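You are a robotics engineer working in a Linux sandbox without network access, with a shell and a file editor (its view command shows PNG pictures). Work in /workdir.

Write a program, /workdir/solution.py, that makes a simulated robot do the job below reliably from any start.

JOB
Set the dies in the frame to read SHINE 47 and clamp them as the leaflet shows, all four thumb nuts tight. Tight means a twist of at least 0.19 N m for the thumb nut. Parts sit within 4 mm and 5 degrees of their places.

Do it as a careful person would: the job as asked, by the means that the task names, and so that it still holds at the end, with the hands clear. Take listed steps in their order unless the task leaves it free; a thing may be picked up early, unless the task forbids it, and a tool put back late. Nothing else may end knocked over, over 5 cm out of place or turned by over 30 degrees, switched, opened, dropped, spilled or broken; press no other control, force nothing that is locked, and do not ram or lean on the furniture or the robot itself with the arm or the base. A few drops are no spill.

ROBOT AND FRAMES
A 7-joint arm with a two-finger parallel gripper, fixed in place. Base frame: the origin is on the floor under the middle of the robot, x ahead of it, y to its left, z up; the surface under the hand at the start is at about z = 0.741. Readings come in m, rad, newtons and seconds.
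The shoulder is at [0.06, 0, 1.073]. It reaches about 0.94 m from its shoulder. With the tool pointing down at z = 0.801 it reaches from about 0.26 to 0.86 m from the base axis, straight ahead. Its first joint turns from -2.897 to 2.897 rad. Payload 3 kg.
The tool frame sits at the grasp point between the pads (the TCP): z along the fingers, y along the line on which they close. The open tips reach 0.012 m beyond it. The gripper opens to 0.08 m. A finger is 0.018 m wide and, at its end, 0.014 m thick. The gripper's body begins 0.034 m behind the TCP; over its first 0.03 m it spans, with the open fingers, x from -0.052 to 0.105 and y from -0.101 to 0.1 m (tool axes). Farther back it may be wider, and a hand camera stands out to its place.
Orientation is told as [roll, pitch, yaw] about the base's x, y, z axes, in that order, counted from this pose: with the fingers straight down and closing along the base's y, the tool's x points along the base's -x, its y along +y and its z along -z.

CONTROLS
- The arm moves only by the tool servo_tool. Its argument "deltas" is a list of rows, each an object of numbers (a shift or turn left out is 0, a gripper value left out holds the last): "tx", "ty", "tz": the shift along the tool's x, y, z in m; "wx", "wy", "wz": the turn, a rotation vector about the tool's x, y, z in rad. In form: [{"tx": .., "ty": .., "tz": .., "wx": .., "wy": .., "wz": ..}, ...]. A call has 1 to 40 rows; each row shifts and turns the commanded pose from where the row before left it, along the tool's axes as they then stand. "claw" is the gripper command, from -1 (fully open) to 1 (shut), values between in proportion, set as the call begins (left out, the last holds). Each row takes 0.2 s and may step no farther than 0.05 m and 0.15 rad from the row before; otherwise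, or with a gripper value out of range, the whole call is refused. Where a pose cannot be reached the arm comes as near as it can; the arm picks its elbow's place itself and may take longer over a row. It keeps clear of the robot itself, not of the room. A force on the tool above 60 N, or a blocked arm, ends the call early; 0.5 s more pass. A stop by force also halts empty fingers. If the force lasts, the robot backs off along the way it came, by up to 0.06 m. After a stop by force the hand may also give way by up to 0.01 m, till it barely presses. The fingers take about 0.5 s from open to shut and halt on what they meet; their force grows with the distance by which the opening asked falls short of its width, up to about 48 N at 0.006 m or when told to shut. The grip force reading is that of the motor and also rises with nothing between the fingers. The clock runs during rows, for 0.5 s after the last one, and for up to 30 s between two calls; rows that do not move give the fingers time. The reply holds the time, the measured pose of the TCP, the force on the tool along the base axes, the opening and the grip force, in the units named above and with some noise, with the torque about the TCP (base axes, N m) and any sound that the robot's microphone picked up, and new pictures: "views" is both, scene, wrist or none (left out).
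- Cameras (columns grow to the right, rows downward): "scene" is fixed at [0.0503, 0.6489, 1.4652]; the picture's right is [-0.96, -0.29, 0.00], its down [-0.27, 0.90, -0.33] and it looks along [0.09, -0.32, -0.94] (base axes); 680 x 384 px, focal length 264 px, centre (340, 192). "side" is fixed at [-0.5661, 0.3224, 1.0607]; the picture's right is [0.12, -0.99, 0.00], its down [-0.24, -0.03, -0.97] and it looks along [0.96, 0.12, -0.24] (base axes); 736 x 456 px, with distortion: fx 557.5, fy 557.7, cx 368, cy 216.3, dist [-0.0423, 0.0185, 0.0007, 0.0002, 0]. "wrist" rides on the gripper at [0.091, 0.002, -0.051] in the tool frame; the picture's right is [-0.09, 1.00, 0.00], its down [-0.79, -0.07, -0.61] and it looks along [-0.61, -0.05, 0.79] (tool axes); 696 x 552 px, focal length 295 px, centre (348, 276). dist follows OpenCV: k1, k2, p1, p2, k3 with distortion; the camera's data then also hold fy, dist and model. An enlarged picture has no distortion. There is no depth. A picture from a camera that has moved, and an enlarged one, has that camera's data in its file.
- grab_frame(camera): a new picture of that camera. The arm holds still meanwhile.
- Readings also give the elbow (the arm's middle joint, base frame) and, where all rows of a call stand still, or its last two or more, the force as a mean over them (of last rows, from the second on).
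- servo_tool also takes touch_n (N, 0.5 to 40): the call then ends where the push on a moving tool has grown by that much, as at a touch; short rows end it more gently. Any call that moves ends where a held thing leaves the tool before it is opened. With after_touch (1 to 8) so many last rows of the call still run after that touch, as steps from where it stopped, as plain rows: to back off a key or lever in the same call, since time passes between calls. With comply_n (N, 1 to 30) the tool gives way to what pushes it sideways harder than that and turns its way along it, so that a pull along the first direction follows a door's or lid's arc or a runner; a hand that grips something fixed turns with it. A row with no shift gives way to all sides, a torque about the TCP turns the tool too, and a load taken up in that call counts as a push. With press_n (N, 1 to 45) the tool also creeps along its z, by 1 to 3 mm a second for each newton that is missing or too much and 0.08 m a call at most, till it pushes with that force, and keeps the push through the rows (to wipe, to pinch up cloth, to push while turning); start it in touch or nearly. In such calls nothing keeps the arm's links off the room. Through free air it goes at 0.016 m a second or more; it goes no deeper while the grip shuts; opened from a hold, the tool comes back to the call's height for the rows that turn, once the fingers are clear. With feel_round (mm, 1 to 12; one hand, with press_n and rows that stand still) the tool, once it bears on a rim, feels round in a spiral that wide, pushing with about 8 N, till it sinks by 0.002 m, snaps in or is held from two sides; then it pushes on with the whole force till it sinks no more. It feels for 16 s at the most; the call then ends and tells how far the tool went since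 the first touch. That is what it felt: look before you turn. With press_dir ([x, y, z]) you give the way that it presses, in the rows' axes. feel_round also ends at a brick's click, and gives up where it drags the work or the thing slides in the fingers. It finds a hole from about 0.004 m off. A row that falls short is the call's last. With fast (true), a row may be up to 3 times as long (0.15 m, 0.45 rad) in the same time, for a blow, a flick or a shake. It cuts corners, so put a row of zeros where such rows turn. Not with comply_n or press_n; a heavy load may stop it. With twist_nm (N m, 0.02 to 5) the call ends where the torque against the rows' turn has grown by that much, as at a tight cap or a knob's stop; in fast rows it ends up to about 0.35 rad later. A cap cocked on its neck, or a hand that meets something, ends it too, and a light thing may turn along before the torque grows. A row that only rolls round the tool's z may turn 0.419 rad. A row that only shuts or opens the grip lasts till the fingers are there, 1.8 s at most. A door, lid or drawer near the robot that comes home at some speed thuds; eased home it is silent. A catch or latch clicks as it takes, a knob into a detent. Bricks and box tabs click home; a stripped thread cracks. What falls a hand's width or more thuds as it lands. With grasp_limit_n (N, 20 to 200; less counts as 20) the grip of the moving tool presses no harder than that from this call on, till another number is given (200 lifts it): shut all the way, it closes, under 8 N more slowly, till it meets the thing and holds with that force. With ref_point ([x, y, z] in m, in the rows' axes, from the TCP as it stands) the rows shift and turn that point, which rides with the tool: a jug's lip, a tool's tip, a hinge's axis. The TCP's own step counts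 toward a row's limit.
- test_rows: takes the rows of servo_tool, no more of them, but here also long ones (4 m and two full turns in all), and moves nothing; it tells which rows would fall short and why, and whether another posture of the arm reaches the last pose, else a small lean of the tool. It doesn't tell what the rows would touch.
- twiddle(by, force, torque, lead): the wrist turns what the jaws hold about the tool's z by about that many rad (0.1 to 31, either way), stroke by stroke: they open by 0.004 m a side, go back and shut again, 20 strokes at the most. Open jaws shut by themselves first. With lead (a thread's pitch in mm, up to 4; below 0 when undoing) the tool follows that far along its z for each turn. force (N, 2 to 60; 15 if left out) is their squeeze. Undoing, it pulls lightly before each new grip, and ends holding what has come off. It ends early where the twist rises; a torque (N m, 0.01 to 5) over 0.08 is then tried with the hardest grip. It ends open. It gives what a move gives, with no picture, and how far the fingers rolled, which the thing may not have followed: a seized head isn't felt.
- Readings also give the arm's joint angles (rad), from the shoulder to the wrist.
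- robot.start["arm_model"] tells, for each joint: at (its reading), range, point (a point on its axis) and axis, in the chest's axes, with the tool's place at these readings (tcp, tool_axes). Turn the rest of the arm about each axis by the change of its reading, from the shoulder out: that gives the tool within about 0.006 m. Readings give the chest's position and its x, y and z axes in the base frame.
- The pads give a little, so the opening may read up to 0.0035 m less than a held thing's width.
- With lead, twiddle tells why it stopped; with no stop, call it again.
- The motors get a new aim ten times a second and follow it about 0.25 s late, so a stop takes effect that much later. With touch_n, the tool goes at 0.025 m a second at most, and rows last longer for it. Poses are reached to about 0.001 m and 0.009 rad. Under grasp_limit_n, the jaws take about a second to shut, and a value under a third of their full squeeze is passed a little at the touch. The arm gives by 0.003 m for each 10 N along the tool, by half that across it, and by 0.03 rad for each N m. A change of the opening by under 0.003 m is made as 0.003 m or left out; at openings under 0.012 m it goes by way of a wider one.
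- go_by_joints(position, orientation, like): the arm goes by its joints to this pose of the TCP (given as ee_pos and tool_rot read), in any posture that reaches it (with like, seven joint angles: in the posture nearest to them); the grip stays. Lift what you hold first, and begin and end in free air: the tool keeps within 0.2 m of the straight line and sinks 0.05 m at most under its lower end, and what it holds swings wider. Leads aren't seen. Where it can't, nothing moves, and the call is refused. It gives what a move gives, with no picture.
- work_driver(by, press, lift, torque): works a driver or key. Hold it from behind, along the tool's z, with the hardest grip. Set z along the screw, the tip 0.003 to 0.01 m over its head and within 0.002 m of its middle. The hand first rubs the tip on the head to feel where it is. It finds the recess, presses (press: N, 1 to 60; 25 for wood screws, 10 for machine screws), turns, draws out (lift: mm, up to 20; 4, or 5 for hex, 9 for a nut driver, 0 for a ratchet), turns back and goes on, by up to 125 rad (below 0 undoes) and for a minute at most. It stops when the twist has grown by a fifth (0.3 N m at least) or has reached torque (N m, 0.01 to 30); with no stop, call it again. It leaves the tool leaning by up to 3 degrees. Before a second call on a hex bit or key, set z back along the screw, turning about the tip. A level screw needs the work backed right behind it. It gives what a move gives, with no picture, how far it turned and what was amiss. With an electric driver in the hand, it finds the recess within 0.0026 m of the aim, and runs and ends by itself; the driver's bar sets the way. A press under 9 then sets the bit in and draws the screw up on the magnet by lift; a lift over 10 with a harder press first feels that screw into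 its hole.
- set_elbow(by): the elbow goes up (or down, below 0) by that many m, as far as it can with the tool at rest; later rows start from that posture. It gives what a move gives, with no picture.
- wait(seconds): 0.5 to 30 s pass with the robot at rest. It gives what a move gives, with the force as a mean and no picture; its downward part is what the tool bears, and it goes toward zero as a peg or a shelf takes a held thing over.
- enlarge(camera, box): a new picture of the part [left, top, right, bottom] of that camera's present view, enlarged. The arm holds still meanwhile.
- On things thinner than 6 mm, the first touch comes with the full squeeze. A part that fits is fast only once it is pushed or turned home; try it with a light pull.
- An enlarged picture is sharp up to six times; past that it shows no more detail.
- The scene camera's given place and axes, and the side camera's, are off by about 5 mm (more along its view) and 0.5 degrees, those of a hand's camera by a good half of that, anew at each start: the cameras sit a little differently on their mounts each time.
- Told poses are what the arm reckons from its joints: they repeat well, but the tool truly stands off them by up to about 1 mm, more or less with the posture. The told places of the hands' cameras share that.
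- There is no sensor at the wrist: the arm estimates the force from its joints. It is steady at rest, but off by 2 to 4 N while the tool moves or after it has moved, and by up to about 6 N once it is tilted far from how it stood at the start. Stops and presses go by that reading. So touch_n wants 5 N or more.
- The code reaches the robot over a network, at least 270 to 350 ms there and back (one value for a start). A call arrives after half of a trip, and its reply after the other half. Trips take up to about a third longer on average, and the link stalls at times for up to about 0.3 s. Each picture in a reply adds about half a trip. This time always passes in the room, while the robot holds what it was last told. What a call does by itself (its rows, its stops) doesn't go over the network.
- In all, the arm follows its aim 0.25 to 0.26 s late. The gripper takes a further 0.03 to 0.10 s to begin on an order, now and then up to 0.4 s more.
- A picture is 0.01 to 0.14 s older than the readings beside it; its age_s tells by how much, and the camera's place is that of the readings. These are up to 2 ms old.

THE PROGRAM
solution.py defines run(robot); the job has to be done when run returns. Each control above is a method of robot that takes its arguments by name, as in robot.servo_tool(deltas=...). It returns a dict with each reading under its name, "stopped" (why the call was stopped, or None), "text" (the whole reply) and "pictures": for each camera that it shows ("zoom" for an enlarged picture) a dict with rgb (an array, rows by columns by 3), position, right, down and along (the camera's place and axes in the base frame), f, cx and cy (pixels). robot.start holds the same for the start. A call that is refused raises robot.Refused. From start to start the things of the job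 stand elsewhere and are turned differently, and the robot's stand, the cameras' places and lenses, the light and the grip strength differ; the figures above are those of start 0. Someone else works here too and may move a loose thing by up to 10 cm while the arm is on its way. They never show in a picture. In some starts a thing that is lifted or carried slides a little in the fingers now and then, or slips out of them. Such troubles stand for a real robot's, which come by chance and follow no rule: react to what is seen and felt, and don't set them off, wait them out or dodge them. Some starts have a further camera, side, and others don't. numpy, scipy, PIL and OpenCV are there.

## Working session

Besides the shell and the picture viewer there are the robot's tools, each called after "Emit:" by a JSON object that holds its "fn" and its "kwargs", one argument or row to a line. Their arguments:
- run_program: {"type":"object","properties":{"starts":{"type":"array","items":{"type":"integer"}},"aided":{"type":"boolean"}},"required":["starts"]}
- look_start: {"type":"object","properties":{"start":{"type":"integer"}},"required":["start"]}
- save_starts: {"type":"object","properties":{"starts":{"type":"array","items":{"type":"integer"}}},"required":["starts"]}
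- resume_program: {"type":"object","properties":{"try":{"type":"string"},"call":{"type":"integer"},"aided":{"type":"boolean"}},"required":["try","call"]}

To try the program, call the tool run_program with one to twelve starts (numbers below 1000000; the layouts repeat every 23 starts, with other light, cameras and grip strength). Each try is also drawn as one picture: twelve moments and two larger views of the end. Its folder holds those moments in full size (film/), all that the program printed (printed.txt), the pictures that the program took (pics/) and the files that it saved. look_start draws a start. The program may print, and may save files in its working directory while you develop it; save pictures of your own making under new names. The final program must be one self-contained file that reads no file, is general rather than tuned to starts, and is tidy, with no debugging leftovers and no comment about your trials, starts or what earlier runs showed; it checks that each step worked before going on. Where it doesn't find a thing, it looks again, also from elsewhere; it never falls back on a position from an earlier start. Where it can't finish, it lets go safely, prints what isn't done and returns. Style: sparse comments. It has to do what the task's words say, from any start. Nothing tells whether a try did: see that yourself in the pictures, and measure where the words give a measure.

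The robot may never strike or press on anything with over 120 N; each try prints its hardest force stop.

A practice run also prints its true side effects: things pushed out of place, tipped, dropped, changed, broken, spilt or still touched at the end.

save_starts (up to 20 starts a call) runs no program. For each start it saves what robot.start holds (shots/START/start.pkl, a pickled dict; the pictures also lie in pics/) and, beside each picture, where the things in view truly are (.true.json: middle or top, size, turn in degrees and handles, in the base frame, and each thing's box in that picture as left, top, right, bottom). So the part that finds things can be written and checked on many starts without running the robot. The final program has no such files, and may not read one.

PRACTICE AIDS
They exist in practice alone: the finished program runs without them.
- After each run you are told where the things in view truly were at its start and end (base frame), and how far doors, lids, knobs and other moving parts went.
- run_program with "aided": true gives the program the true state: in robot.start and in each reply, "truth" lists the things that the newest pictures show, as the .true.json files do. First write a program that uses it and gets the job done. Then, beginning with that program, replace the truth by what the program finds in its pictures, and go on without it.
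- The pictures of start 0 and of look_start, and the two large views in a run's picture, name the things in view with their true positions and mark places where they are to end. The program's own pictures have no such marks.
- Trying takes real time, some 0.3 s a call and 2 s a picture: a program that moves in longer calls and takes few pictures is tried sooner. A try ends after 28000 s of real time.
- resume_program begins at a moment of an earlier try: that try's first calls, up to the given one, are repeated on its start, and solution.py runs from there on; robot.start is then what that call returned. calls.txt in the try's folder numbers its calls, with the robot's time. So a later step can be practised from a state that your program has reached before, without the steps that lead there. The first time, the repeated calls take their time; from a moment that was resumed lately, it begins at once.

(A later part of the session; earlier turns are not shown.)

```bash
cd /workdir && cat src/e_grasp.py src/f_survey.py; cat build.sh ed.py devlog.py rp.py
```

```text
# ---------------------------------------------------------------- grasps

Grasp = namedtuple("Grasp", "cost hold width opening final")


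@cache
def holds(shape):
    """Ways to hold a part, the preferred first. Only a final one can put it into the frame."""
    ends, sides = (0, np.pi), (-np.pi / 2, np.pi / 2)
    if shape.kind == "nut":
        ways = [(0, yaw, 26, (0, 0, 7)) for yaw in np.arange(24) * np.pi / 12]
    elif shape.kind == "bar":
        ways = [(0, yaw, 20, (0, 0, 3.5)) for yaw in ends]
        ways += [(10 + abs(x) / 50, yaw, 20, (x, 0, 3.5)) for yaw in ends for x in (-150, -100, -50, 50, 100, 150)]
    else:
        across = np.ptp(shape.bounds[:, 0]) / shape.mm
        ways = [(0, yaw, 62, (0, 0, 10)) for yaw in ends]
        ways += [(10 + abs(y) / 4, yaw, across, (0, y, 5)) for yaw in sides for y in (0, -11, 11, -22, 22)]
    options = []
    for (cost, yaw, width, tips), pitch in product(ways, np.arange(-5, 6) * 0.13):
        final = cost == 0 and abs(pitch) < (0.1 if shape.kind in ("nut", "bar") else 0.2)
        corner = 9 * MM * abs(np.sin(pitch))
        hold = upright_tool(np.multiply(tips, shape.mm) + corner * UP, yaw, pitch) @ pose((0, 0, -FINGER_TIP))
        options.append(Grasp(max(cost, 0 if final else 10) + 12 * abs(pitch), hold, width * shape.mm, 0, final))
    return sorted(options, key=lambda option: option.cost)


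def awkwardness(bench, tool, opening, obstacles):
    """A cost for working with the hand at this pose; infinite where it cannot."""
    if not (reachable(tool) and reachable(raised(tool, 0.04))):
        return np.inf
    points = apply(tool, hand_points(opening))
    clear = min(bench.clearance(raised(tool, up), hand_boxes(opening), obstacles) for up in (0, 0.012))
    if clear < 0.5 * MM or points[:, 2].min() < bench.height:
        return np.inf
    return (max(0, 4 - clear / MM) ** 2 + 0.6 * max(0, 8 - bench.room(points) / MM)
            + 0.15 * lean_and_twist(tool)[1] ** 2)


def tools_for(target, shape, in_hand):
    """The tool poses that put a held part on its target."""
    period = np.pi / 6 if shape.kind == "nut" else shape.period
    return [target @ level((0, 0, 0), yaw) @ inv(in_hand) for yaw in np.arange(0, 6.2, period)]


def plan_grasp(bench, part, target, obstacles, limit=np.inf):
    best = Grasp(np.inf, None, 0, 0, False)
    for grasp in holds(part.shape):
        if grasp.cost >= min(best.cost, limit):
            break
        if grasp.final and not any(map(reachable, tools_for(target, part.shape, inv(grasp.hold)))):
            grasp = grasp._replace(cost=grasp.cost + 10, final=False)
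        for spare, extra in ((13 * MM, 0), (6 * MM, 2)):
            opening = min(FULL_OPENING, grasp.width + spare)
            cost = grasp.cost + extra + awkwardness(bench, part.place @ grasp.hold, opening, obstacles)
            if cost < min(best.cost, limit):
                best = grasp._replace(cost=cost, opening=opening)
    return best


def plan_set_down(bench, held, tool, opening, target, dragging):
    """A tool pose that leaves the held part on free table, where it can be taken properly."""
    now, obstacles = tool @ held.place, bench.solid_points()
    step, turns = (0.01, (0, -0.1, 0.1)) if dragging else (0.03, np.arange(-3, 5) * np.pi / 4)
    moves = product(np.arange(-12, 13) * step, np.arange(-12, 13) * step, turns)
    best, least = None, np.inf
    for effort, x, y, turn in sorted((20 * np.hypot(x, y) + abs(turn), x, y, turn) for x, y, turn in moves):
        if effort >= least:
            break
        part = Part(held.shape, level((now[0, 3] + x, now[1, 3] + y, bench.height), yaw_of(now) + turn))
        goal = part.place @ inv(held.place)
        if not reachable(goal) or bench.inland[bench.cells(part.points[::7])].min() < 0.015:
            continue
        if bench.clearance(part.place, part.shape.boxes, obstacles) < 0.012:
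            continue
        if dragging and min(bench.clearance(way @ held.place, part.shape.boxes, obstacles)
                            for way in between(tool, goal, 0.01)) < 0:
            continue
        cost = effort + awkwardness(bench, goal, opening + 0.01, obstacles)
        cost += plan_grasp(bench, part, target, obstacles, min(9, least - cost)).cost
        if cost < least:
            best, least = goal, cost
    if best is None:
        raise Trouble(f"no free place for the {held.kind}")
    return best


def plan_push(bench, bar, target):
    """Start and end for shut fingers that push a hemmed-in bar along till an end can be gripped."""
    obstacles, plans = bench.solid_points(bar), []
    for side, yaw in product((-1, 1), (-np.pi / 2, np.pi / 2)):
        start = bar.place @ upright_tool((-side * (bar.shape.bounds[1, 0] + 0.02), 0, FINGER_TIP + 4 * MM), yaw)
        cost = awkwardness(bench, start, 0, obstacles)
        for length in np.arange(0.02, 0.13, 0.015):
            pushed = Part(bar.shape, bar.place @ pose((side * length, 0, 0)))
            cost += 1 + 30 * (bench.clearance(pushed.place, bar.shape.boxes, obstacles) < 0)
            end = pose(bar.place[:3, 0] * side * (length + 6 * MM)) @ start
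            plans.append((cost + plan_grasp(bench, pushed, target, obstacles, 16).cost, start, end))
    cost, start, end = min(plans, key=lambda plan: plan[0])
    if np.isinf(cost):
        raise Trouble("no way to free the bar")
    return start, end


# ---------------------------------------------------------------- first look round

# Over the frame: x, y and height in m, yaw and pitch in degrees.
CALIBRATION_POSES = (
    (-0.2, 0, 0.22, 0, 0), (-0.14, 0, 0.075, 0, 0), (0, 0, 0.075, 0, 0), (0.1, 0, 0.075, 0, 0),
    (0.1, 0, 0.14, 0, 25), (0.13, -0.02, 0.09, 45, 0), (0.13, 0, 0.075, 90, 0), (0, 0, 0.22, 90, 0),
    (0, -0.1, 0.14, 90, -20), (0, 0.03, 0.16, 90, 20), (-0.13, 0, 0.075, 90, 0), (-0.13, -0.02, 0.09, 135, 0),
    (-0.1, 0, 0.14, 180, 25), (-0.1, 0, 0.075, 180, 0), (0, 0, 0.075, 180, 0), (0.14, 0, 0.075, 180, 0),
    (0.2, 0, 0.22, 180, 0))


def sweep(arm):
    """Looks down from high up, from the hand's own bearing outward, till the frame's surroundings are seen."""
    bearings = list(bearing(arm.tool[:3, 3]) + 0.42 * np.arange(-7, 8))
    middle, frame, sights = bearings[7] - 0.1, None, []
    arm.rise(max(0, ROUGH_TABLE_HEIGHT + 0.38 - arm.tool[2, 3]))
    while bearings := sorted((b for b in bearings if abs(b) < 2.5), key=lambda b: abs(b - middle)):
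        heading = bearings.pop(0)
        if frame and abs(heading - middle) > 1.1:
            break
        ground = level((*SHOULDER[:2], ROUGH_TABLE_HEIGHT), heading)
        arm.follow(between(arm.tool, ground @ upright_tool((0.51, 0, 0.38), 0, 0.26)))
        view, centre = arm.look(), apply(ground, (0.58, 0, 0))
        sights.append((view, centre))
        for place, scale in frame_candidates(view, centre):
            found, _ = fit_frame([view], place, scale, (14, 10, 7, 5, 3))
            found.score -= abs(np.log(found.shape.mm / MM)) ** 2 * 8
            if found.score > (frame.score if frame else 0.8):
                frame, middle = found, bearing(found.centre)
    if frame is None:
        raise Trouble("the frame is not to be seen")
    return frame, sights


def survey(arm):
    """Finds the frame, calibrates the wrist camera on it, and maps the table."""
    frame, sights = sweep(arm)
    far_views, near_views = [view for view, _ in sights], []
    frame, _ = fit_frame(far_views, frame.place, frame.shape.mm / MM, (10, 7, 5, 3), calibrate=True)
    for *at, yaw, pitch in CALIBRATION_POSES:
        tool = frame.place @ upright_tool(at, *np.radians([yaw, pitch]))
        if reachable(tool):
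            arm.follow(between(arm.tool, tool))
            near_views.append(arm.look())
    frame, arm.correction = fit_frame(near_views + far_views, frame.place, frame.shape.mm / MM,
                                      (10, 7, 5, 3, 2, 1.5, 1, 0.7, 0.7), calibrate=True)
    if frame.score < 0.7:
        raise Trouble("the frame could not be measured")
    arm.mount = arm.mount @ arm.correction
    for view in far_views:
        view.camera = view.camera @ arm.correction
    bench = Bench(frame, far_views)
    for view, centre in sights:
        bench.update(view, centre, 0.36)
    return bench


#!/bin/bash
# build.sh [devsuffix]  -> job.py (clean) and solution.py (clean + optional dev suffix)
cd /workdir; cat src/[a-z]_*.py > job.py; cat job.py $@ > solution.py; python3 -c "import solution"
def sub(f,*pairs):
    import glob
    f=glob.glob('/workdir/src/'+f+'_*.py')[0] if len(f)==1 else f
    s=open(f).read()
    for p in pairs:
        assert s.count(p[0])==1,(f,p[0],s.count(p[0]))
        if len(p)==2: s=s.replace(*p)
        else:
            i=s.index(p[0]); j=s.index(p[1],i+1) if p[1] else len(s); s=s[:i]+p[2]+s[j:]
    open(f,'w').write(s)


# ======== DEV ONLY ========
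import pickle as _pk, time as _time, traceback as _tb, sys as _sys
np.set_printoptions(suppress=True, precision=1, linewidth=200)
_LOG = []; _D = dict(views={}, fits=[], scans=[]); _S = dict(n=0, clock=0, bench=None, truth=None)
def _log(*a): _LOG.append(f"[{_S['n']} {_S['clock']:.0f}s] " + ' '.join(map(str, a)))
class _Robot:
    def __init__(s, r): s._r = r; s.start = r.start; s.Refused = r.Refused
    def __getattr__(s, name):
        f = getattr(s._r, name)
        def call(**kw):
            _S['n'] += 1
            r = f(**kw); _S['clock'] = r.get('clock', _S['clock'])
            if r.get('truth'): _S['truth'] = r['truth']
            snd = [l for l in r['text'].split('\n') if any(w in l for w in ('sound', 'thud', 'crack', 'click', 'heard'))]
            if r['stopped'] or name == 'twiddle' or snd or 'press_n' in kw:
                _log(name, {k: (round(v, 2) if isinstance(v, float) else v) for k, v in kw.items() if k != 'deltas'}, '->', (r['stopped'] or '')[:60], r.get('ee_pos'), r.get('wrist_force'), 'w', r.get('width'), r.get('fingers rolled', ''), snd or '')
            return r
        return call
_vi = View.__init__
def _view_init(s, picture, tool, opening, correction):
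    _vi(s, picture, tool, opening, correction); s.n = _S['n']
    _D['views'][s.n] = dict(pic={k: v for k, v in picture.items() if k != 'rgb'}, tool=tool, opening=opening, correction=correction, truth=_S['truth'])
View.__init__ = _view_init
def _ps(T, base=None):
    L = inv(_S['bench'].frame.place if base is None else base) @ T
    return f"{L[:3,3]*1e3} yaw {np.degrees(yaw_of(L)):.1f} tilt {np.degrees(tilt_of(L)):.1f}"
def _hook(owner, name, after=None, before=None):
    f = owner[name] if isinstance(owner, dict) else getattr(owner, name)
    def g(*a, **k):
        c = before(*a, **k) if before else None
        r = f(*a, **k)
        if after: after(r, c, *a, **k)
        return r
    if isinstance(owner, dict): owner[name] = g
    else: setattr(owner, name, g)
def _after_refine(r, c, part, views, *a, **k):
    if _sys._getframe(2).f_code.co_name == 'measure':
        d = inv(c) @ r.place
        _log(' measure', part.kind, _ps(r.place), 'd', d[:3, 3] * 1e3, f'q {r.score:.2f}')
        _D['fits'].append(('measure', part.kind, views[0].n, c, r.place, r.score))
_hook(globals(), 'refine', _after_refine, lambda part, *a, **k: part.place)
def _after_survey(b, c, arm):
    _S['bench'] = b; _D.update(frame=b.frame.place, scale=b.mm / MM, correction=arm.correction, bare=np.packbits(b.bare), parts0=[(p.kind, p.place, p.score) for p in b.parts])
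    _log('frame', np.round(b.frame.place[:3, 3] * 1e3, 1), f'yaw {np.degrees(yaw_of(b.frame.place)):.2f} S {b.mm/MM:.4f} q {b.frame.score:.2f} cal', arm.correction[:3, 3] * 1e3, turn_of(arm.correction) * 1e3, 'parts', ''.join(sorted(p.kind[0] for p in b.parts)))
_hook(globals(), 'survey', _after_survey)
def _after_update(r, c, b, view, centre, radius):
    new = [p for p in b.parts if p not in c]; gone = [p for p in c if p not in b.parts]
    _D['scans'].append((view.n, centre, radius, [(p.kind, p.place, p.fixed) for p in c]))
    if _S['bench'] and (new or gone):
        f = lambda ps: ' '.join(f"{p.kind}{apply(inv(b.frame.place), p.place[:3,3])*1e3}".replace('  ', ' ') for p in ps)
        _log(' scan +', f(new), '-', f(gone))
_hook(Bench, 'update', _after_update, lambda b, *a: list(b.parts))
def _after_hold(r, c, h, *a, **k):
    p = h.arm.held; _log(' hold', p.kind, 'slid', (p.centre - c.centre) * 1e3, 'turn', np.degrees(turn_of(p.place @ inv(c.place))), f'q {p.score:.2f}')
    _D['fits'].append(('hold', p.kind, _S['n'], h.arm.tool @ c.place, h.arm.tool @ p.place, p.score))
_hook(Handler, 'check_hold', _after_hold, lambda h, *a, **k: h.arm.held)
_hook(Handler, 'seize', lambda r, c, h, part, g: _log(' seized', part.kind, f'w {h.arm.opening*1e3:.1f}/{g.width*1e3:.1f}'),
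      lambda h, part, g: _log(' grasp', part.kind, f'cost {g.cost:.1f} final {g.final} r {norm((part.centre-SHOULDER)[:2]):.3f}', _ps(g.hold @ FINGERS_DOWN, np.eye(4))))
_hook(Handler, 'set_down', lambda r, c, h, *a, **k: _log(' set down', _ps(h.bench.parts[-1].place)))
def _after_ease(r, c, arm, goal, **k):
    e = (inv(goal) @ arm.tool)[:3, 3] * 1e3
    if norm(e) > 0.9: _log(' ease', r, e, arm.reading['wrist_force'])
_hook(Arm, 'ease', _after_ease)
_print = print
def print(*a):
    _log('>>', *a)
    if not str(a[0]).startswith('Done:'): _print(f"[{_S['n']}]", *a)
_run = run
def run(robot):
    t = _time.process_time()
    try: _run(_Robot(robot))
    except Exception: _print(_tb.format_exc()[-900:]); _log(_tb.format_exc())
    finally:
        open('log.txt', 'w').write('\n'.join(_LOG) + f'\ncpu {_time.process_time()-t:.0f}\n'); _pk.dump(_D, open('dev.pkl', 'wb'))
from job import *
import pickle,glob,json,time
from mont import mont
np.set_printoptions(suppress=True,precision=1,linewidth=200)
class Run:
    def __init__(s,name):
        s.dir=glob.glob(f'/workdir/runs/{name}')[0]; s.D=pickle.load(open(s.dir+'/dev.pkl','rb'))
        files=sorted((f for f in glob.glob(s.dir+'/pics/*.png') if '/000_' not in f),key=lambda f:int(f.split('/')[-1].split('_')[0]))
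        assert len(files)==len(s.D['views']),(len(files),len(s.D['views']))
        s.files=dict(zip(sorted(s.D['views']),files)); s.fits=s.D['fits']
        if 'frame' in s.D:
            s.frame=s.D['frame']; s.shapes={k:Shape(k,s.D['scale']) for k in (*GLYPHS,'spacer','bar','nut','frame')}
    def view(s,n):
        m=s.D['views'][n]; return View(dict(m['pic'],rgb=cv2.imread(s.files[n])[...,::-1]),m['tool'],m['opening'],s.D.get('correction',np.eye(4)))
    def ps(s,T):
        L=inv(s.frame)@T; return f"{L[:3,3]*1e3} yaw {np.degrees(yaw_of(L)):.1f} tilt {np.degrees(tilt_of(L)):.1f}"
def overlay(v,*parts,gamma=.6):
    im=(255*(v.rgb/255)**gamma).astype('u1')[...,::-1].copy()
    for p,c in zip(parts,((0,255,0),(0,0,255),(255,255,0))*9):
        for u in v.outline(p.shape,inv(v.camera)@p.place)[1]: cv2.circle(im,tuple(np.int32(np.rint(u*16))),18,c,-1,cv2.LINE_AA,4)
    return im
```

```bash
cd /workdir && cat src/g_job.py
```

```text
# ---------------------------------------------------------------- handling

class Handler:
    """Finds, takes and puts down loose parts."""

    def __init__(self, arm, bench):
        self.arm, self.bench = arm, bench

    def travel(self, goal):
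        self.arm.follow(self.bench.route(self.arm.tool, goal, self.arm.opening, self.arm.held))
        if self.arm.error(goal)[0] > 0.012:
            raise Trouble("the hand fell short of its pose")

    def hover(self, goal, height):
        self.travel(raised(goal, height + 0.008))
        self.arm.settle(raised(goal, height))

    def view_from(self, point, distance=0.27):
        options = []
        for turn, pitch in product((0, -0.5, 0.5, 1.0), (0.4, 0.25, 0.1, -0.05)):
            camera = upright_tool((0, 0, 0), bearing(point) + turn, pitch) @ self.arm.mount
            tool = pose(point - apply(camera, (0, -0.1 * distance, distance))) @ camera @ inv(self.arm.mount)
            crowding = max(0, 0.02 - self.bench.room(apply(tool, hand_points(FULL_OPENING))))
            options.append((abs(turn) - 2 * pitch + 100 * crowding + 100 * (not reachable(tool)), tool))
        return min(options, key=lambda option: option[0])[1]

    def scan(self, point):
        self.travel(self.view_from(point))
        self.arm.grip(FULL_OPENING)
        self.bench.update(self.arm.look(), point, 0.24)

    def measure(self, part, shift=(3, 3, 1), turn=(0.03, 0.03, 0.05)):
        """A close look at a part that is in view; small tilts are put down to noise."""
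        seen = refine(part, [self.arm.zoom(part.points)], shift, turn)
        if seen.score < 0.5:
            raise Trouble(f"the {part.kind} is not where it was expected")
        part.place = seen.place
        if tilt_of(seen.place) < {"bar": 0.012, "nut": 0.1}.get(part.kind, 0.04):
            part.place = level(seen.centre - part.shape.middle, yaw_of(seen.place))
        return part

    def search_spots(self):
        grid = np.zeros_like(self.bench.bare)
        grid[::50, ::50] = True
        spots = self.bench.spots(grid & (self.bench.inland > -0.03))
        return sorted((spot for spot in spots if norm((spot - SHOULDER)[:2]) < 0.95),
                      key=lambda spot: norm(spot - self.arm.tool[:3, 3]))

    def locate(self, kind, target):
        """Looks for a loose part where one was last seen, and then all over the table."""
        def effort(part):
            distance = norm(part.centre - target[:3, 3])
            return 0 if distance < 0.04 else 1 + distance * (-1 if kind == "bar" else 1)

        spots, looked_at = self.search_spots(), None
        for _ in range(len(spots) + 10):
            part = min((p for p in self.bench.parts if p.kind == kind and not p.fixed), key=effort, default=None)
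            if part and looked_at is not None and norm(part.centre - looked_at) < 0.04:
                try:
                    return self.measure(part)
                except Trouble:
                    self.bench.parts.remove(part)
            elif part or spots:
                looked_at = part.centre if part else spots.pop(0)
                self.scan(looked_at)
        raise Trouble(f"the {kind} is not to be found")

    def seize(self, part, grasp):
        arm = self.arm
        arm.grip(grasp.opening)
        self.travel(raised(part.place @ grasp.hold, 0.04))
        self.measure(part, shift=(0.3, 2, 0.7) if part.kind == "bar" else (2, 2, 0.7))
        tool = part.place @ grasp.hold
        arm.settle(raised(tool, 0.02))
        if not arm.ease(tool):
            raise Trouble(f"the fingers met something on the way to the {part.kind}")
        arm.grip(0)
        if abs(arm.opening - grasp.width) > 4 * MM:
            raise Trouble(f"the grip missed the {part.kind}")
        self.bench.parts.remove(part)
        in_hand = inv(arm.tool) @ part.place
        arm.held = Part(part.shape, pose(in_hand[:3, 3] * (1, 0, 1), turn_of(inv(grasp.hold))))

    def let_go(self):
        part, self.arm.held = Part(self.arm.held.shape, self.arm.tool @ self.arm.held.place), None
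        self.bench.parts.append(part)
        self.arm.grip(self.arm.opening + 9 * MM)
        self.arm.rise(0.04)
        return part

    def set_down(self, target, dragging=False):
        arm = self.arm
        goal = plan_set_down(self.bench, arm.held, arm.tool, arm.opening, target, dragging)
        if dragging:
            arm.ease(raised(goal, 0.5 * MM), touch=15)
        else:
            self.travel(raised(goal, 0.015))
            arm.ease(goal)
        self.let_go()

    def check_hold(self):
        """Measures the held part in the fingers; tells by how much it has slid and tipped there."""
        held, view = self.arm.held, self.arm.zoom(apply(self.arm.tool, self.arm.held.points))
        slides = np.array([0, -4, 4]) * MM
        guesses = [Part(held.shape, self.arm.tool @ pose((x, 0, z), (0, pitch, 0)) @ held.place)
                   for x, z, pitch in product(slides, slides, (0,))]
        across = abs(held.place[1, :3]) > 0.7
        shift, turn = np.where(across, 0.5, 3), np.where(across, 0.1, 0.005)
        fits = [refine(guess, [view], shift, turn) for guess in guesses]
        seen = max(fits, key=lambda part: part.score + 0.05 * (part is fits[0]))
        place = inv(self.arm.tool) @ seen.place
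        self.arm.held = Part(held.shape, place, seen.score)
        return norm(self.arm.held.centre - held.centre), norm(turn_of(inv(held.place) @ place))

    def fetch(self, part, target):
        """Takes the part so that it can go to its target, or else moves it to where it can be so taken."""
        grasp = plan_grasp(self.bench, part, target, self.bench.solid_points(part))
        if grasp.hold is None and part.kind == "bar":
            start, end = plan_push(self.bench, part, target)
            self.arm.grip(0)
            self.hover(start, 0.02)
            if self.arm.ease(start):
                self.arm.ease(end, touch=15)
            self.arm.rise(0.04)
            return False
        if grasp.hold is None:
            raise Trouble(f"no way to grip the {part.kind}")
        if part.kind == "nut":
            spin = level((0, 0, 0), yaw_of(grasp.hold))
            part.place, grasp = part.place @ spin, grasp._replace(hold=inv(spin) @ grasp.hold)
        self.seize(part, grasp)
        if not grasp.final:
            self.set_down(target, dragging=part.kind == "bar")
        return grasp.final

    def bring(self, target, height):
        """Carries the held part over its target; gives the tool pose that puts it there."""
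        arm = self.arm
        tool = min(filter(reachable, tools_for(target, arm.held.shape, arm.held.place)),
                   key=lambda tool: abs(lean_and_twist(tool)[1]), default=None)
        if tool is None:
            raise Trouble(f"the {arm.held.kind} is held the wrong way round")
        target = tool @ arm.held.place
        self.travel(raised(tool, height + 0.008))
        self.check_hold()
        tool = target @ inv(arm.held.place)
        arm.settle(raised(tool, height))
        return tool


# ---------------------------------------------------------------- the job

class Job(Handler):
    ATTEMPTS = 10

    def offset(self, part, target):
        """How far a part is off its target: along the frame's axes in mm, and its turn in rad."""
        off = inv(target) @ part.place
        turn = 0 if part.kind == "nut" else abs(wrap(yaw_of(off), part.shape.period))
        return abs(off[:3, 3]) / MM, max(turn, tilt_of(off))

    def sits(self, part, target, slack):
        shift, turn = self.offset(part, target)
        return (shift < slack).all() and turn < {"bar": 0.012, "nut": 0.15}.get(part.kind, 0.05)

    def recover(self, target):
        arm = self.arm
        if arm.held and arm.opening > 8 * MM:
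            arm.rise(0.02)
            self.set_down(target)
        elif arm.held:
            self.let_go()
        else:
            arm.grip(arm.opening + 9 * MM)
            arm.rise(0.03)

    def install(self, kind, target, slack, put):
        """Finds and puts in a part till it is seen to sit on its target."""
        troubled = False
        for _ in range(self.ATTEMPTS):
            try:
                if troubled:
                    self.recover(target)
                troubled = False
                part = self.locate(kind, target)
                if not self.sits(part, target, slack):
                    part = put(part)
                if part and self.sits(part, target, slack):
                    part.fixed = True
                    return part
            except Trouble as trouble:
                print(f"{kind}: {trouble}; trying again")
                troubled = True
        raise Trouble(f"the {kind} would not go into its place")

    def set_die(self, kind, x, lower_at, press):
        """Lowers a die into the pocket beside its place and slides it there, pressing a little beyond."""
        def place(at):
            return self.bench.at(at, 0, POCKET_FLOOR + 0.4)

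        def put(part):
            inside = self.sits(part, place(x), (8, 2, 2))
            if not self.fetch(part, place(x)):
                return None
            if not inside and not self.arm.ease(self.bring(place(lower_at), 0.024)):
                raise Trouble("it caught on the way into the pocket")
            now = inv(place(x + press)) @ self.arm.tool @ self.arm.held.place
            self.arm.ease(pose(-now[0, 3] * place(x)[:3, 0]) @ self.arm.tool, touch=15)
            return self.measure(self.let_go())

        for part in self.bench.parts:
            part.fixed &= part.kind != kind
        self.install(kind, place(x), (1.5, 2, 2), put)

    def lay_bar(self, y):
        seat, on_studs = self.bench.at(0, y, RAIL_TOP), self.bench.at(0, y, 27.5)

        def put(part):
            if not self.fetch(part, on_studs):
                return None
            if not self.arm.ease(self.bring(on_studs, 0.016), touch=6):
                raise Trouble("it caught on the studs")
            part = self.let_go()
            part.place = raised(part.place, seat[2, 3] - part.place[2, 3])
            return None

        self.install("bar", seat, (3, 3, 3), put)

    def start_nut(self, x, y):
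        on_thread = self.bench.at(x, y, STUD_TOP - 5)

        def put(part):
            arm = self.arm
            if not self.fetch(part, on_thread):
                return None
            tool = self.bring(on_thread, 0.01)
            arm.follow(between(arm.tool, raised(tool, -4 * MM), MM), touch_n=6)
            if arm.tool[2, 3] - tool[2, 3] > 2.5 * MM:
                raise Trouble("it caught on the stud")
            arm.held = None
            self.bench.parts.append(Part(part.shape, on_thread))
            self.twiddle(2 * np.pi, 0.12)
            arm.rise(0.04)
            return self.measure(self.bench.parts[-1], shift=(1, 1, 3))

        return self.install("nut", on_thread, (3, 3, 9), put)

    def twiddle(self, angle, torque):
        """Turns the nut between the fingers; tells whether the twist rose to the torque."""
        self.arm.reading = self.arm.robot.twiddle(by=angle, force=15, torque=torque, lead=1.2)
        return "twist" in (self.arm.reading["stopped"] or "")

    def turn_nut(self, nut, seat, angle, torque):
        arm = self.arm
        tips = (*seat[:2, 3], max(nut.place[2, 3], seat[2, 3]) + 8 * self.bench.mm)
        tool = upright_tool(tips, bearing(tips) + np.pi / 4) @ pose((0, 0, -FINGER_TIP))
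        arm.grip(26 * self.bench.mm + 0.012)
        self.hover(tool, 0.014)
        if not arm.ease(tool):
            raise Trouble("the fingers met something on the way to the nut")
        stopped = self.twiddle(angle, torque)
        arm.rise(0.04)
        nut.place = raised(nut.place, max(seat[2, 3] - nut.place[2, 3], -angle / (2 * np.pi) * 1.2 * MM))
        self.measure(nut, shift=(1, 1, 3))
        return stopped

    def fit_nut(self, x, y):
        nut, seat = self.start_nut(x, y), self.bench.at(x, y, RAIL_TOP + BAR_HEIGHT)
        for _ in range(6):
            if self.turn_nut(nut, seat, 14, 0.21):
                break
        self.turn_nut(nut, seat, 1, 0.3)

    def steps(self):
        left, right = DIE_WIDTH / 2 - POCKET_END, POCKET_END - DIE_WIDTH / 2
        four = right - DIE_WIDTH
        between_words = (left + 4 * DIE_WIDTH + four) / 2
        steps = [(f"die {kind}", self.set_die, kind, left + i * DIE_WIDTH, left + i * DIE_WIDTH + 3, -0.7)
                 for i, kind in enumerate("SHINE")]
        steps += [("die 4", self.set_die, "4", four - 3.5, four - 3.5, 0),
                  ("die 7", self.set_die, "7", right, right - 1.4, 0.7),
                  ("closing up 47", self.set_die, "4", four, four - 3, 0.7),
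                  ("spacer", self.set_die, "spacer", between_words, between_words, 0)]
        rows = (("back", STUD_Y), ("front", -STUD_Y))
        steps += [(f"{row} bar", self.lay_bar, y) for row, y in rows]
        steps += [(f"{row} {end} nut", self.fit_nut, x, y) for row, y in rows
                  for end, x in (("left", -STUD_X), ("right", STUD_X))]
        return steps


def run(robot):
    arm = Arm(robot)
    job = Job(arm, survey(arm))
    steps = job.steps()
    try:
        while steps:
            name, action, *arguments = steps[0]
            action(*arguments)
            print("Done:", name)
            steps.pop(0)
    except (Trouble, robot.Refused) as trouble:
        print(f"Stopped: {trouble}. Not done:", ", ".join(step[0] for step in steps))
        job.recover(job.bench.frame.place)
    job.travel(job.view_from(job.bench.frame.centre, 0.3))
```

```bash
cd /workdir && ls runs && cut -c1-170 runs/012_start0/log.txt | head -120; cat t7.py t8.py; nproc
```

```text
002_start0
005_start0
006_start0
007_start0
008_start1
008_start10
008_start15
008_start19
008_start2
008_start21
008_start22
008_start3
008_start4
008_start9
009_start0
009_start1
009_start10
009_start19
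010_start0
011_start0
012_start0
013_start0
014_start0
015_start0
[46 68s] frame [346.8 467.2 740.6] yaw -4.15 S 1.0299 q 0.97 cal [ 0.4 -0.2  1.4] [-0.8  4.9 -6.9] parts 147EFHINSbbnnnnssss
[49 81s]  scan + nut[159.3 98.1  0.1] - nut[158.7 98.2 -0. ]
[50 81s]  measure S [-56.3 101.5  -0.1] yaw 125.0 tilt 0.4 d [ 0.4 -0.2  0.1] q 0.86
[50 81s]  grasp S cost 1.8 final True r 0.620 [-1.6  0.  23.4] yaw 0.0 tilt 7.4
[53 88s]  measure S [-56.4 101.3   0.3] yaw 124.9 tilt 0.5 d [-0.2  0.2  0.4] q 0.84
[58 97s]  seized S w 63.5/63.9
[60 100s]  hold S slid [-0.3  0.5  0. ] turn [ 0.  -0.4  0.2] q 0.81
[68 113s]  measure S [-116.8    0.3    8.4] yaw 180.0 tilt 0.2 d [-0.3 -0.3 -0.3] q 0.87
[68 113s] >> Done: die S
[71 120s]  scan + S[-116.1  0.4  7.7] - S[-116.8  0.2  8.4]
[72 120s]  measure H [-329.8   28.3   -1.1] yaw 87.1 tilt 4.6 d [ 1.  -1.1 -0.7] q 0.90
[72 120s]  grasp H cost 0.1 final True r 0.520 [ 0.   0.  22.3] yaw 0.0 tilt 0.0
[75 126s]  measure H [-330.1   27.     0.2] yaw 87.1 tilt 0.4 d [-1.2  0.3  1.4] q 0.82
[79 133s]  ease True [ 0.1 -0.5  1.1] [-1.4, -1.1, 1.2]
[80 135s]  seized H w 63.5/63.9
[82 140s]  hold H slid [-0.1  0.1  1.5] turn [-0.  -0.7 -0.1] q 0.70
[86 147s] servo_tool {'touch_n': 8} -> stopped in row 8: the force on the tool changed by as much a [0.2688, 0.4726, 0.7723] [-2.1, -1.9, 2.2] w 0.0635  
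[90 152s]  measure H [-81.9  -0.1   8.5] yaw 179.9 tilt 0.2 d [-0.3 -0.2 -0.6] q 0.86
[90 152s] >> Done: die H
[93 160s]  scan + F[-429.8 -99.8  0. ] - F[-430.6 -99.4  -0.2]
[94 160s]  measure I [-234.9 -144.9    0.2] yaw 10.2 tilt 0.8 d [ 1.1 -0.2  0.8] q 0.92
[94 160s]  grasp I cost 0.2 final True r 0.342 [ 0.   0.  22.3] yaw 180.0 tilt 0.0
[97 168s]  measure I [-234.9 -144.8    0.1] yaw 10.2 tilt 0.1 d [ 0.2  0.1 -0.1] q 0.82
[102 177s]  seized I w 63.5/63.9
[104 181s]  hold I slid [ 0.1  0.1 -0.5] turn [ 0.3 -0.2  0.2] q 0.80
[109 190s]  ease True [ 1.4  0.3 -0.3] [2.3, 0.1, 0.2]
[112 194s]  measure I [-46.2  -0.4   8.8] yaw -0.5 tilt 0.5 d [-0.1  0.2 -0.1] q 0.91
[112 194s] >> Done: die I
[116 202s]  measure N [-224.9  132.7    0.2] yaw 15.6 tilt 0.3 d [ 0.4 -0.8  0.4] q 0.91
[116 202s]  grasp N cost 8.9 final True r 0.620 [-1.6  0.  23.4] yaw 180.0 tilt 7.4
[119 209s]  measure N [-224.8  132.7    0.3] yaw 15.5 tilt 0.2 d [ 0.1 -0.1  0.1] q 0.80
[124 218s]  seized N w 63.5/63.9
[126 223s]  hold N slid [-0.6  0.1 -0.4] turn [-0.1 -0.7  0.3] q 0.69
[134 236s]  measure N [-11.4  -0.4   8.4] yaw -0.0 tilt 0.4 d [ 0.9  0.1 -0.5] q 0.85
[134 236s] >> Done: die N
[137 244s]  scan + 1[406.2 -99.3  0.2] - 1[407. -98.7 -0.2]
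[138 244s]  measure E [233.8  46.5  -0.6] yaw -102.4 tilt 10.7 d [-2.7 -0.1 -0.3] q 0.64
[138 244s]  grasp E cost 5.3 final True r 0.720 [-1.6  0.  23.4] yaw 180.0 tilt 7.4
[141 251s]  measure E [233.1  42.4   0.5] yaw -102.5 tilt 0.4 d [3.8 0.2 1.9] q 0.79
[146 260s]  seized E w 63.5/63.9
[148 264s]  hold E slid [-0.6  0.1  0.1] turn [ 0.  -0.5  0.1] q 0.74
[156 277s]  measure E [23.9 -0.6  8.8] yaw -0.1 tilt 0.6 d [ 0.9  0.  -0.1] q 0.92
[156 277s] >> Done: die E
[159 286s]  scan + nut[158.8 97.4  0.1] - nut[159.3 98.1  0.1]
[160 286s]  measure 4 [ 304.8 -105.7    0.4] yaw 162.7 tilt 3.4 d [-1.2  1.   0.6] q 0.74
[160 286s]  grasp 4 cost 0.3 final True r 0.675 [ 0.   0.  22.3] yaw 0.0 tilt 0.0
[163 295s]  measure 4 [ 303.7 -105.3    0.4] yaw 162.8 tilt 0.3 d [ 1.2 -0.  -0. ] q 0.75
[168 304s]  seized 4 w 63.5/63.9
[170 310s]  hold 4 slid [-0.2  0.1  0.1] turn [ 0.2 -0.5 -0. ] q 0.77
[178 323s]  measure 4 [78.6  0.2  8.4] yaw 0.2 tilt 0.6 d [ 0.2 -0.1 -0.4] q 0.78
[178 323s] >> Done: die 4
[181 329s]  scan + 1[ 406.6 -100.  -0.2] - 1[406.2 -99.3  0.2]
[182 329s]  measure 7 [391.1  85.3  -0.1] yaw 124.3 tilt 0.3 d [-1.   0.4  0.2] q 0.95
[182 329s]  grasp 7 cost 16.4 final False r 0.861 [-0.  6. 20.] yaw -90.0 tilt 29.8
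[185 335s]  measure 7 [391.2  85.3   0.4] yaw 124.2 tilt 0.3 d [-0.1 -0.2  0.5] q 0.80
[190 344s]  seized 7 w 34.8/35.0
[194 352s]  set down [301.6  79.    0.5] yaw 124.1 tilt 0.2
[197 358s]  scan + 1[406.4 -99.6  0.2] - 1[ 406.6 -100.  -0.2]
[198 358s]  measure 7 [301.3  79.2   0.2] yaw 124.4 tilt 0.3 d [ 0.3  0.1 -0.3] q 0.95
[198 358s]  grasp 7 cost 0.1 final True r 0.792 [ 0.   0.  22.3] yaw 0.0 tilt 0.0
[201 365s]  measure 7 [301.2  78.8   0.6] yaw 124.2 tilt 0.3 d [-0.3  0.3  0.4] q 0.87
[206 374s]  seized 7 w 63.5/63.9
[208 379s]  hold 7 slid [-0.5  0.2  0.5] turn [0.2 0.5 0. ] q 0.82
[216 392s]  measure 7 [117.   -0.1   8.7] yaw -0.1 tilt 0.2 d [-0.2  0.  -0.2] q 0.61
[216 392s] >> Done: die 7
[220 398s]  measure 4 [81.3  0.7  7.3] yaw -0.2 tilt 8.4 d [ 2.8  0.5 -1.1] q 0.65
[220 398s]  grasp 4 cost 10.3 final True r 0.590 [ 1.6 -0.  23.4] yaw 180.0 tilt 7.4
[223 407s]  measure 4 [78.4  0.2  8.7] yaw -0.3 tilt 0.4 d [-2.6 -0.5  1.8] q 0.59
[227 414s]  ease True [0.  1.2 0.8] [-1.7, -0.4, 1.5]
[228 416s]  seized 4 w 63.5/63.9
[230 418s]  hold 4 slid [-1.2  0.3  0.7] turn [ 0.2 -0.6  0.1] q 0.68
[235 427s]  ease True [-1.9 -0.2  0.2] [-4.8, -0.7, -2.3]
[238 431s]  measure 4 [81.9  0.3  8.6] yaw 0.1 tilt 0.1 d [1.3 0.  0.1] q 0.59
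[238 431s] >> Done: closing up 47
[241 439s]  scan + nut[-204.7  -5.4  0.1] spacer[-259.6 -240.6  0. ] - nut[-205.  -5.1  -0.1]
[244 444s]  scan +  - spacer[-259.6 -240.6  0. ]
[247 449s]  scan + nut[-204.5  -5.2  0.1] - nut[-204.7  -5.4  0.1]
[248 449s]  measure spacer [-358.  -172.9   -0.2] yaw 87.1 tilt 0.2 d [ 0.7 -0.1 -0.2] q 0.79
[248 449s]  grasp spacer cost 0.2 final True r 0.331 [ 0.   0.  22.3] yaw 0.0 tilt 0.0
[251 457s]  measure spacer [-357.8 -172.3   -0.1] yaw 87.1 tilt 1.7 d [ 0.6 -0.2  0.2] q 0.91
[256 466s]  seized spacer w 62.9/63.9
[258 471s]  hold spacer slid [ 0.9 -0.2 -1.1] turn [-0.2 -4.  -0. ] q 0.78
[262 478s]  ease True [ 0.7 -0.3 -1.5] [-0.6, -1.5, 1.7]
[264 481s] servo_tool {'claw': -0.8} -> stopped in row 1: the force on the tool passed its limit at  [0.3972, 0.4631, 0.7716] [-1.2, -0.6, -0.9] w 0.067  
[266 483s]  measure spacer [52.4  0.2  8.7] yaw 179.7 tilt 0.3 d [-0.4 -0.1 -1.5] q 0.47
[266 483s] >> spacer: the spacer is not where it was expected; trying again
[271 494s]  scan + nut[-173.9 134.8  0.1] - nut[-174.7 135.5  -0. ]
[272 494s]  measure spacer [54.2  0.8  8. ] yaw 179.9 tilt 9.5 d [-2.2 -0.7 -2.2] q 0.75
[272 494s]  grasp spacer cost 10.4 final True r 0.575 [-1.6  0.  23.4] yaw 0.0 tilt 7.4
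[275 504s]  measure spacer [52.9  0.4  8.7] yaw 179.6 tilt 0.6 d [1.2 0.4 0.9] q 0.51
[279 512s]  seized spacer w 62.9/63.9
[281 514s]  hold spacer slid [-1.4 -0.2  0.4] turn [ 0.2 -1.7 -0.4] q 0.77
[289 526s]  measure spacer [53.9 -0.2  8.4] yaw 179.6 tilt 0.3 d [-1.2  0.5 -0.2] q 0.49
[289 526s] >> spacer: the spacer is not where it was expected; trying again
[294 537s]  scan + nut[-174.5 134.9  0.1] - nut[-173.9 134.8  0.1]
[295 537s]  measure spacer [52.1 -0.4 10.1] yaw -179.9 tilt 2.1 d [0.6 0.7 1.4] q 0.69
[295 537s] >> Done: spacer
[298 543s]  scan + I[-46.9  0.1  7.9] N[-11.8 -0.1  8.1] S[-117.4  1.1  7.6] - S[-116.1  0.4  7.7] I[-46.3 -0.4  8.8] N[-11.5 -0.5  8.4]
[299 543s]  measure bar [  55.  -173.    -0.9] yaw 179.6 tilt 2.5 d [ 1.7 -0.2 -0.8] q 0.97
[299 543s]  grasp bar cost 0.4 final True r 0.439 [ 0.   0.  15.6] yaw 0.0 tilt 0.0
[302 553s]  measure bar [  55.  -173.    -1.9] yaw 179.6 tilt 1.8 d [-0.   0.1 -1. ] q 0.79
[307 562s]  seized bar w 20.3/20.6
[309 565s]  hold bar slid [ 0.  -0.1 -1.4] turn [-0.  -1.1 -0. ] q 0.98
[318 583s]  scan + nut[-204.3  -5.6  0.1] nut[211.1 -39.7  0.1] - nut[211.4 -39.6 -0. ] nut[-204.5  -5.2  0.1]
[319 583s]  measure bar [-1.2 44.6 16.8] yaw -179.8 tilt 2.8 d [ 0.5 -0.2 -0.2] q 0.78
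[319 583s]  grasp bar cost 18.0 final False r 0.587 [-157.6    0.    17.5] yaw 0.0 tilt 14.9
[322 595s]  measure bar [-1.6 44.2 16.9] yaw -179.8 tilt 0.1 d [0.4 0.4 0.1] q 0.72
[327 604s]  seized bar w 20.5/20.6
[327 604s] >> bar: no free place for the bar; trying again
[329 611s] servo_tool {} -> stopped in row 7: the held thing left the tool; the commande [0.5062, 0.3813, 0.8047] [-2.3, -1.2, 0.4] w 0.0  
[329 611s] >> bar: the bar slipped out; trying again
[334 622s]  scan + nut[159.1 97.8  0.1] spacer[53.2 0.3 8.6] - I[-46.9  0.1  7.9] N[-11.8 -0.1  8.1] nut[158.8 97.4  0.1] H[-81.9 -0.2  8.5] E[23.8 -0.6 8.8] 7[117.  -0.1
[335 622s]  measure bar [  34.4 -101.3   -0.7] yaw 9.3 tilt 2.2 d [-1.2  0.2 -0.5] q 0.96
[335 622s]  grasp bar cost 0.4 final True r 0.480 [ 0.   0.  15.6] yaw 0.0 tilt 0.0
[338 630s]  measure bar [  34.5 -101.6   -0.5] yaw 9.4 tilt 1.6 d [-0.  -0.3  0.2] q 0.97
[342 637s]  ease True [-0.4  1.   0.2] [-1.2, -1.5, 0.5]
[343 639s]  seized bar w 20.3/20.6
[345 646s]  hold bar slid [-5.3  0.2 -0.2] turn [ 0.   0.4 -0.1] q 0.99
[349 652s] servo_tool {'touch_n': 6} -> stopped in row 4: the force on the tool changed by as much a [0.3549, 0.5117, 0.7936] [-0.2, -1.0, 0.3] w 0.0203  
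[349 652s]  ease False [-0.2 -0.6 -9.5] [-0.2, -1.0, 0.3]
from rp import *
r=Run('012*')
fr=Part(r.shapes['frame'],r.frame)
for t,k,n,a,b,q in r.fits:
    if n>350: break
    v=r.view(n); p=Part(r.shapes[k],a)
    if t=='measure':
        if n not in(50,72,138,160,220,248,266,272,295,299,302,319,322,335,338): continue
        p.place=level(p.centre-p.shape.middle,yaw_of(a))
        sc=[s for s in r.D['scans'] if s[0]<=n][-1]
        v.screens=[fr]+[Part(r.shapes[kk],T) for kk,T,f in sc[3] if f and kk!=k]
        f=refine(p,[v],(2,2,1),(1e-3,1e-3,.03))
        g=best_fit([p.moved(0,(x,y,0)) for x in(0,-.15,.15) for y in (0,-.2,.2)],v,(3,3,4),(.1,.1,.05))
        print(n,k,r.ps(f.place),f'{f.score:.2f} | free',r.ps(g.place),f'{g.score:.2f}')
    else:
        o=[]
        for sh,tu in (((.5,.3,.5),(.003,.005,.003)),((3,.3,3),(.003,.1,.003))):
            f=refine(p,[v],sh,tu); d=inv(a)@f.place
            o.append(f"{apply(d,p.shape.middle)*1e3-p.shape.middle*1e3} {np.degrees(turn_of(d))} {f.score:.2f}")
        print(n,'hold',k,' | '.join(o))
from rp import *
import sys
def analyse(kinds,runs,flat=True):
  acc={}
  for r in runs:
    fr=Part(r.shapes['frame'],r.frame); mm=r.D['scale']*MM
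    for t,k,n,a,b,q in r.fits:
        if k not in kinds or (n>350 and '012' in r.dir): continue
        v=r.view(n); p=Part(r.shapes[k],a if t=='hold' else b)
        if norm(v.camera[:3,3]-p.centre)>.2: continue
        if t=='measure':
            z=p.place[2,3]-r.frame[2,3]; z=min((0,8*mm,16.5*mm),key=lambda h:abs(h-z))
            p.place=level((*p.centre[:2],z+r.frame[2,3]),yaw_of(b))
            sc=[s for s in r.D['scans'] if s[0]<=n][-1]
            v.screens=[fr]+[Part(r.shapes[kk],T) for kk,T,f in sc[3] if f and kk!=k]
        f=refine(p,[v],(1,1,1 if k!='bar' else .05),(1e-4,1e-4,.03) if t=='measure' else (3e-3,1e-4,3e-3))
        seen=inv(v.camera)@f.place; e=v.find_edges(f.shape,seen,.0008); ok=e.rising!=0
        m=-v.misses(e,seen,0)*e.step[ok]*apply(seen,e.points[ok])[:,2]/v.focal/mm
        out=np.sign(((e.pixels-v.pixels(apply(seen,f.shape.middle)))*e.across).sum(1))[ok]
        for P,d in zip(e.points[ok]/mm,m*out):
            far=(P*mm-f.shape.middle)[:2]@inv(seen)[:2,3]<0
            X,Y=abs(P[0]),abs(P[1]); rx=[x for x in(17,16.9,10,9.9,158) if abs(X-x)<.011]; ry=[y for y in(40,31,10) if abs(Y-y)<.011]
            key=('x',rx[0],round(P[2],1),'far' if far else 'near') if rx and not ry else ('y',ry[0],round(P[2],1)) if ry and not rx else ('vert',ry[0]) if rx else ('glyph',)
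            acc.setdefault(key,[]).append(d)
        if t=='measure': print(k,round((f.place[2,3]-r.frame[2,3]-z)*1e3,1),end='; ')
  print(); print('  '.join(f"{tuple(map(str,k))}:{np.median(d):.2f}({len(d)})".replace("'",'') for k,d in sorted(acc.items(),key=str)))
R=[Run('012*')]
analyse(list(GLYPHS),R); analyse(['spacer'],R); analyse(['bar'],R)
2
```

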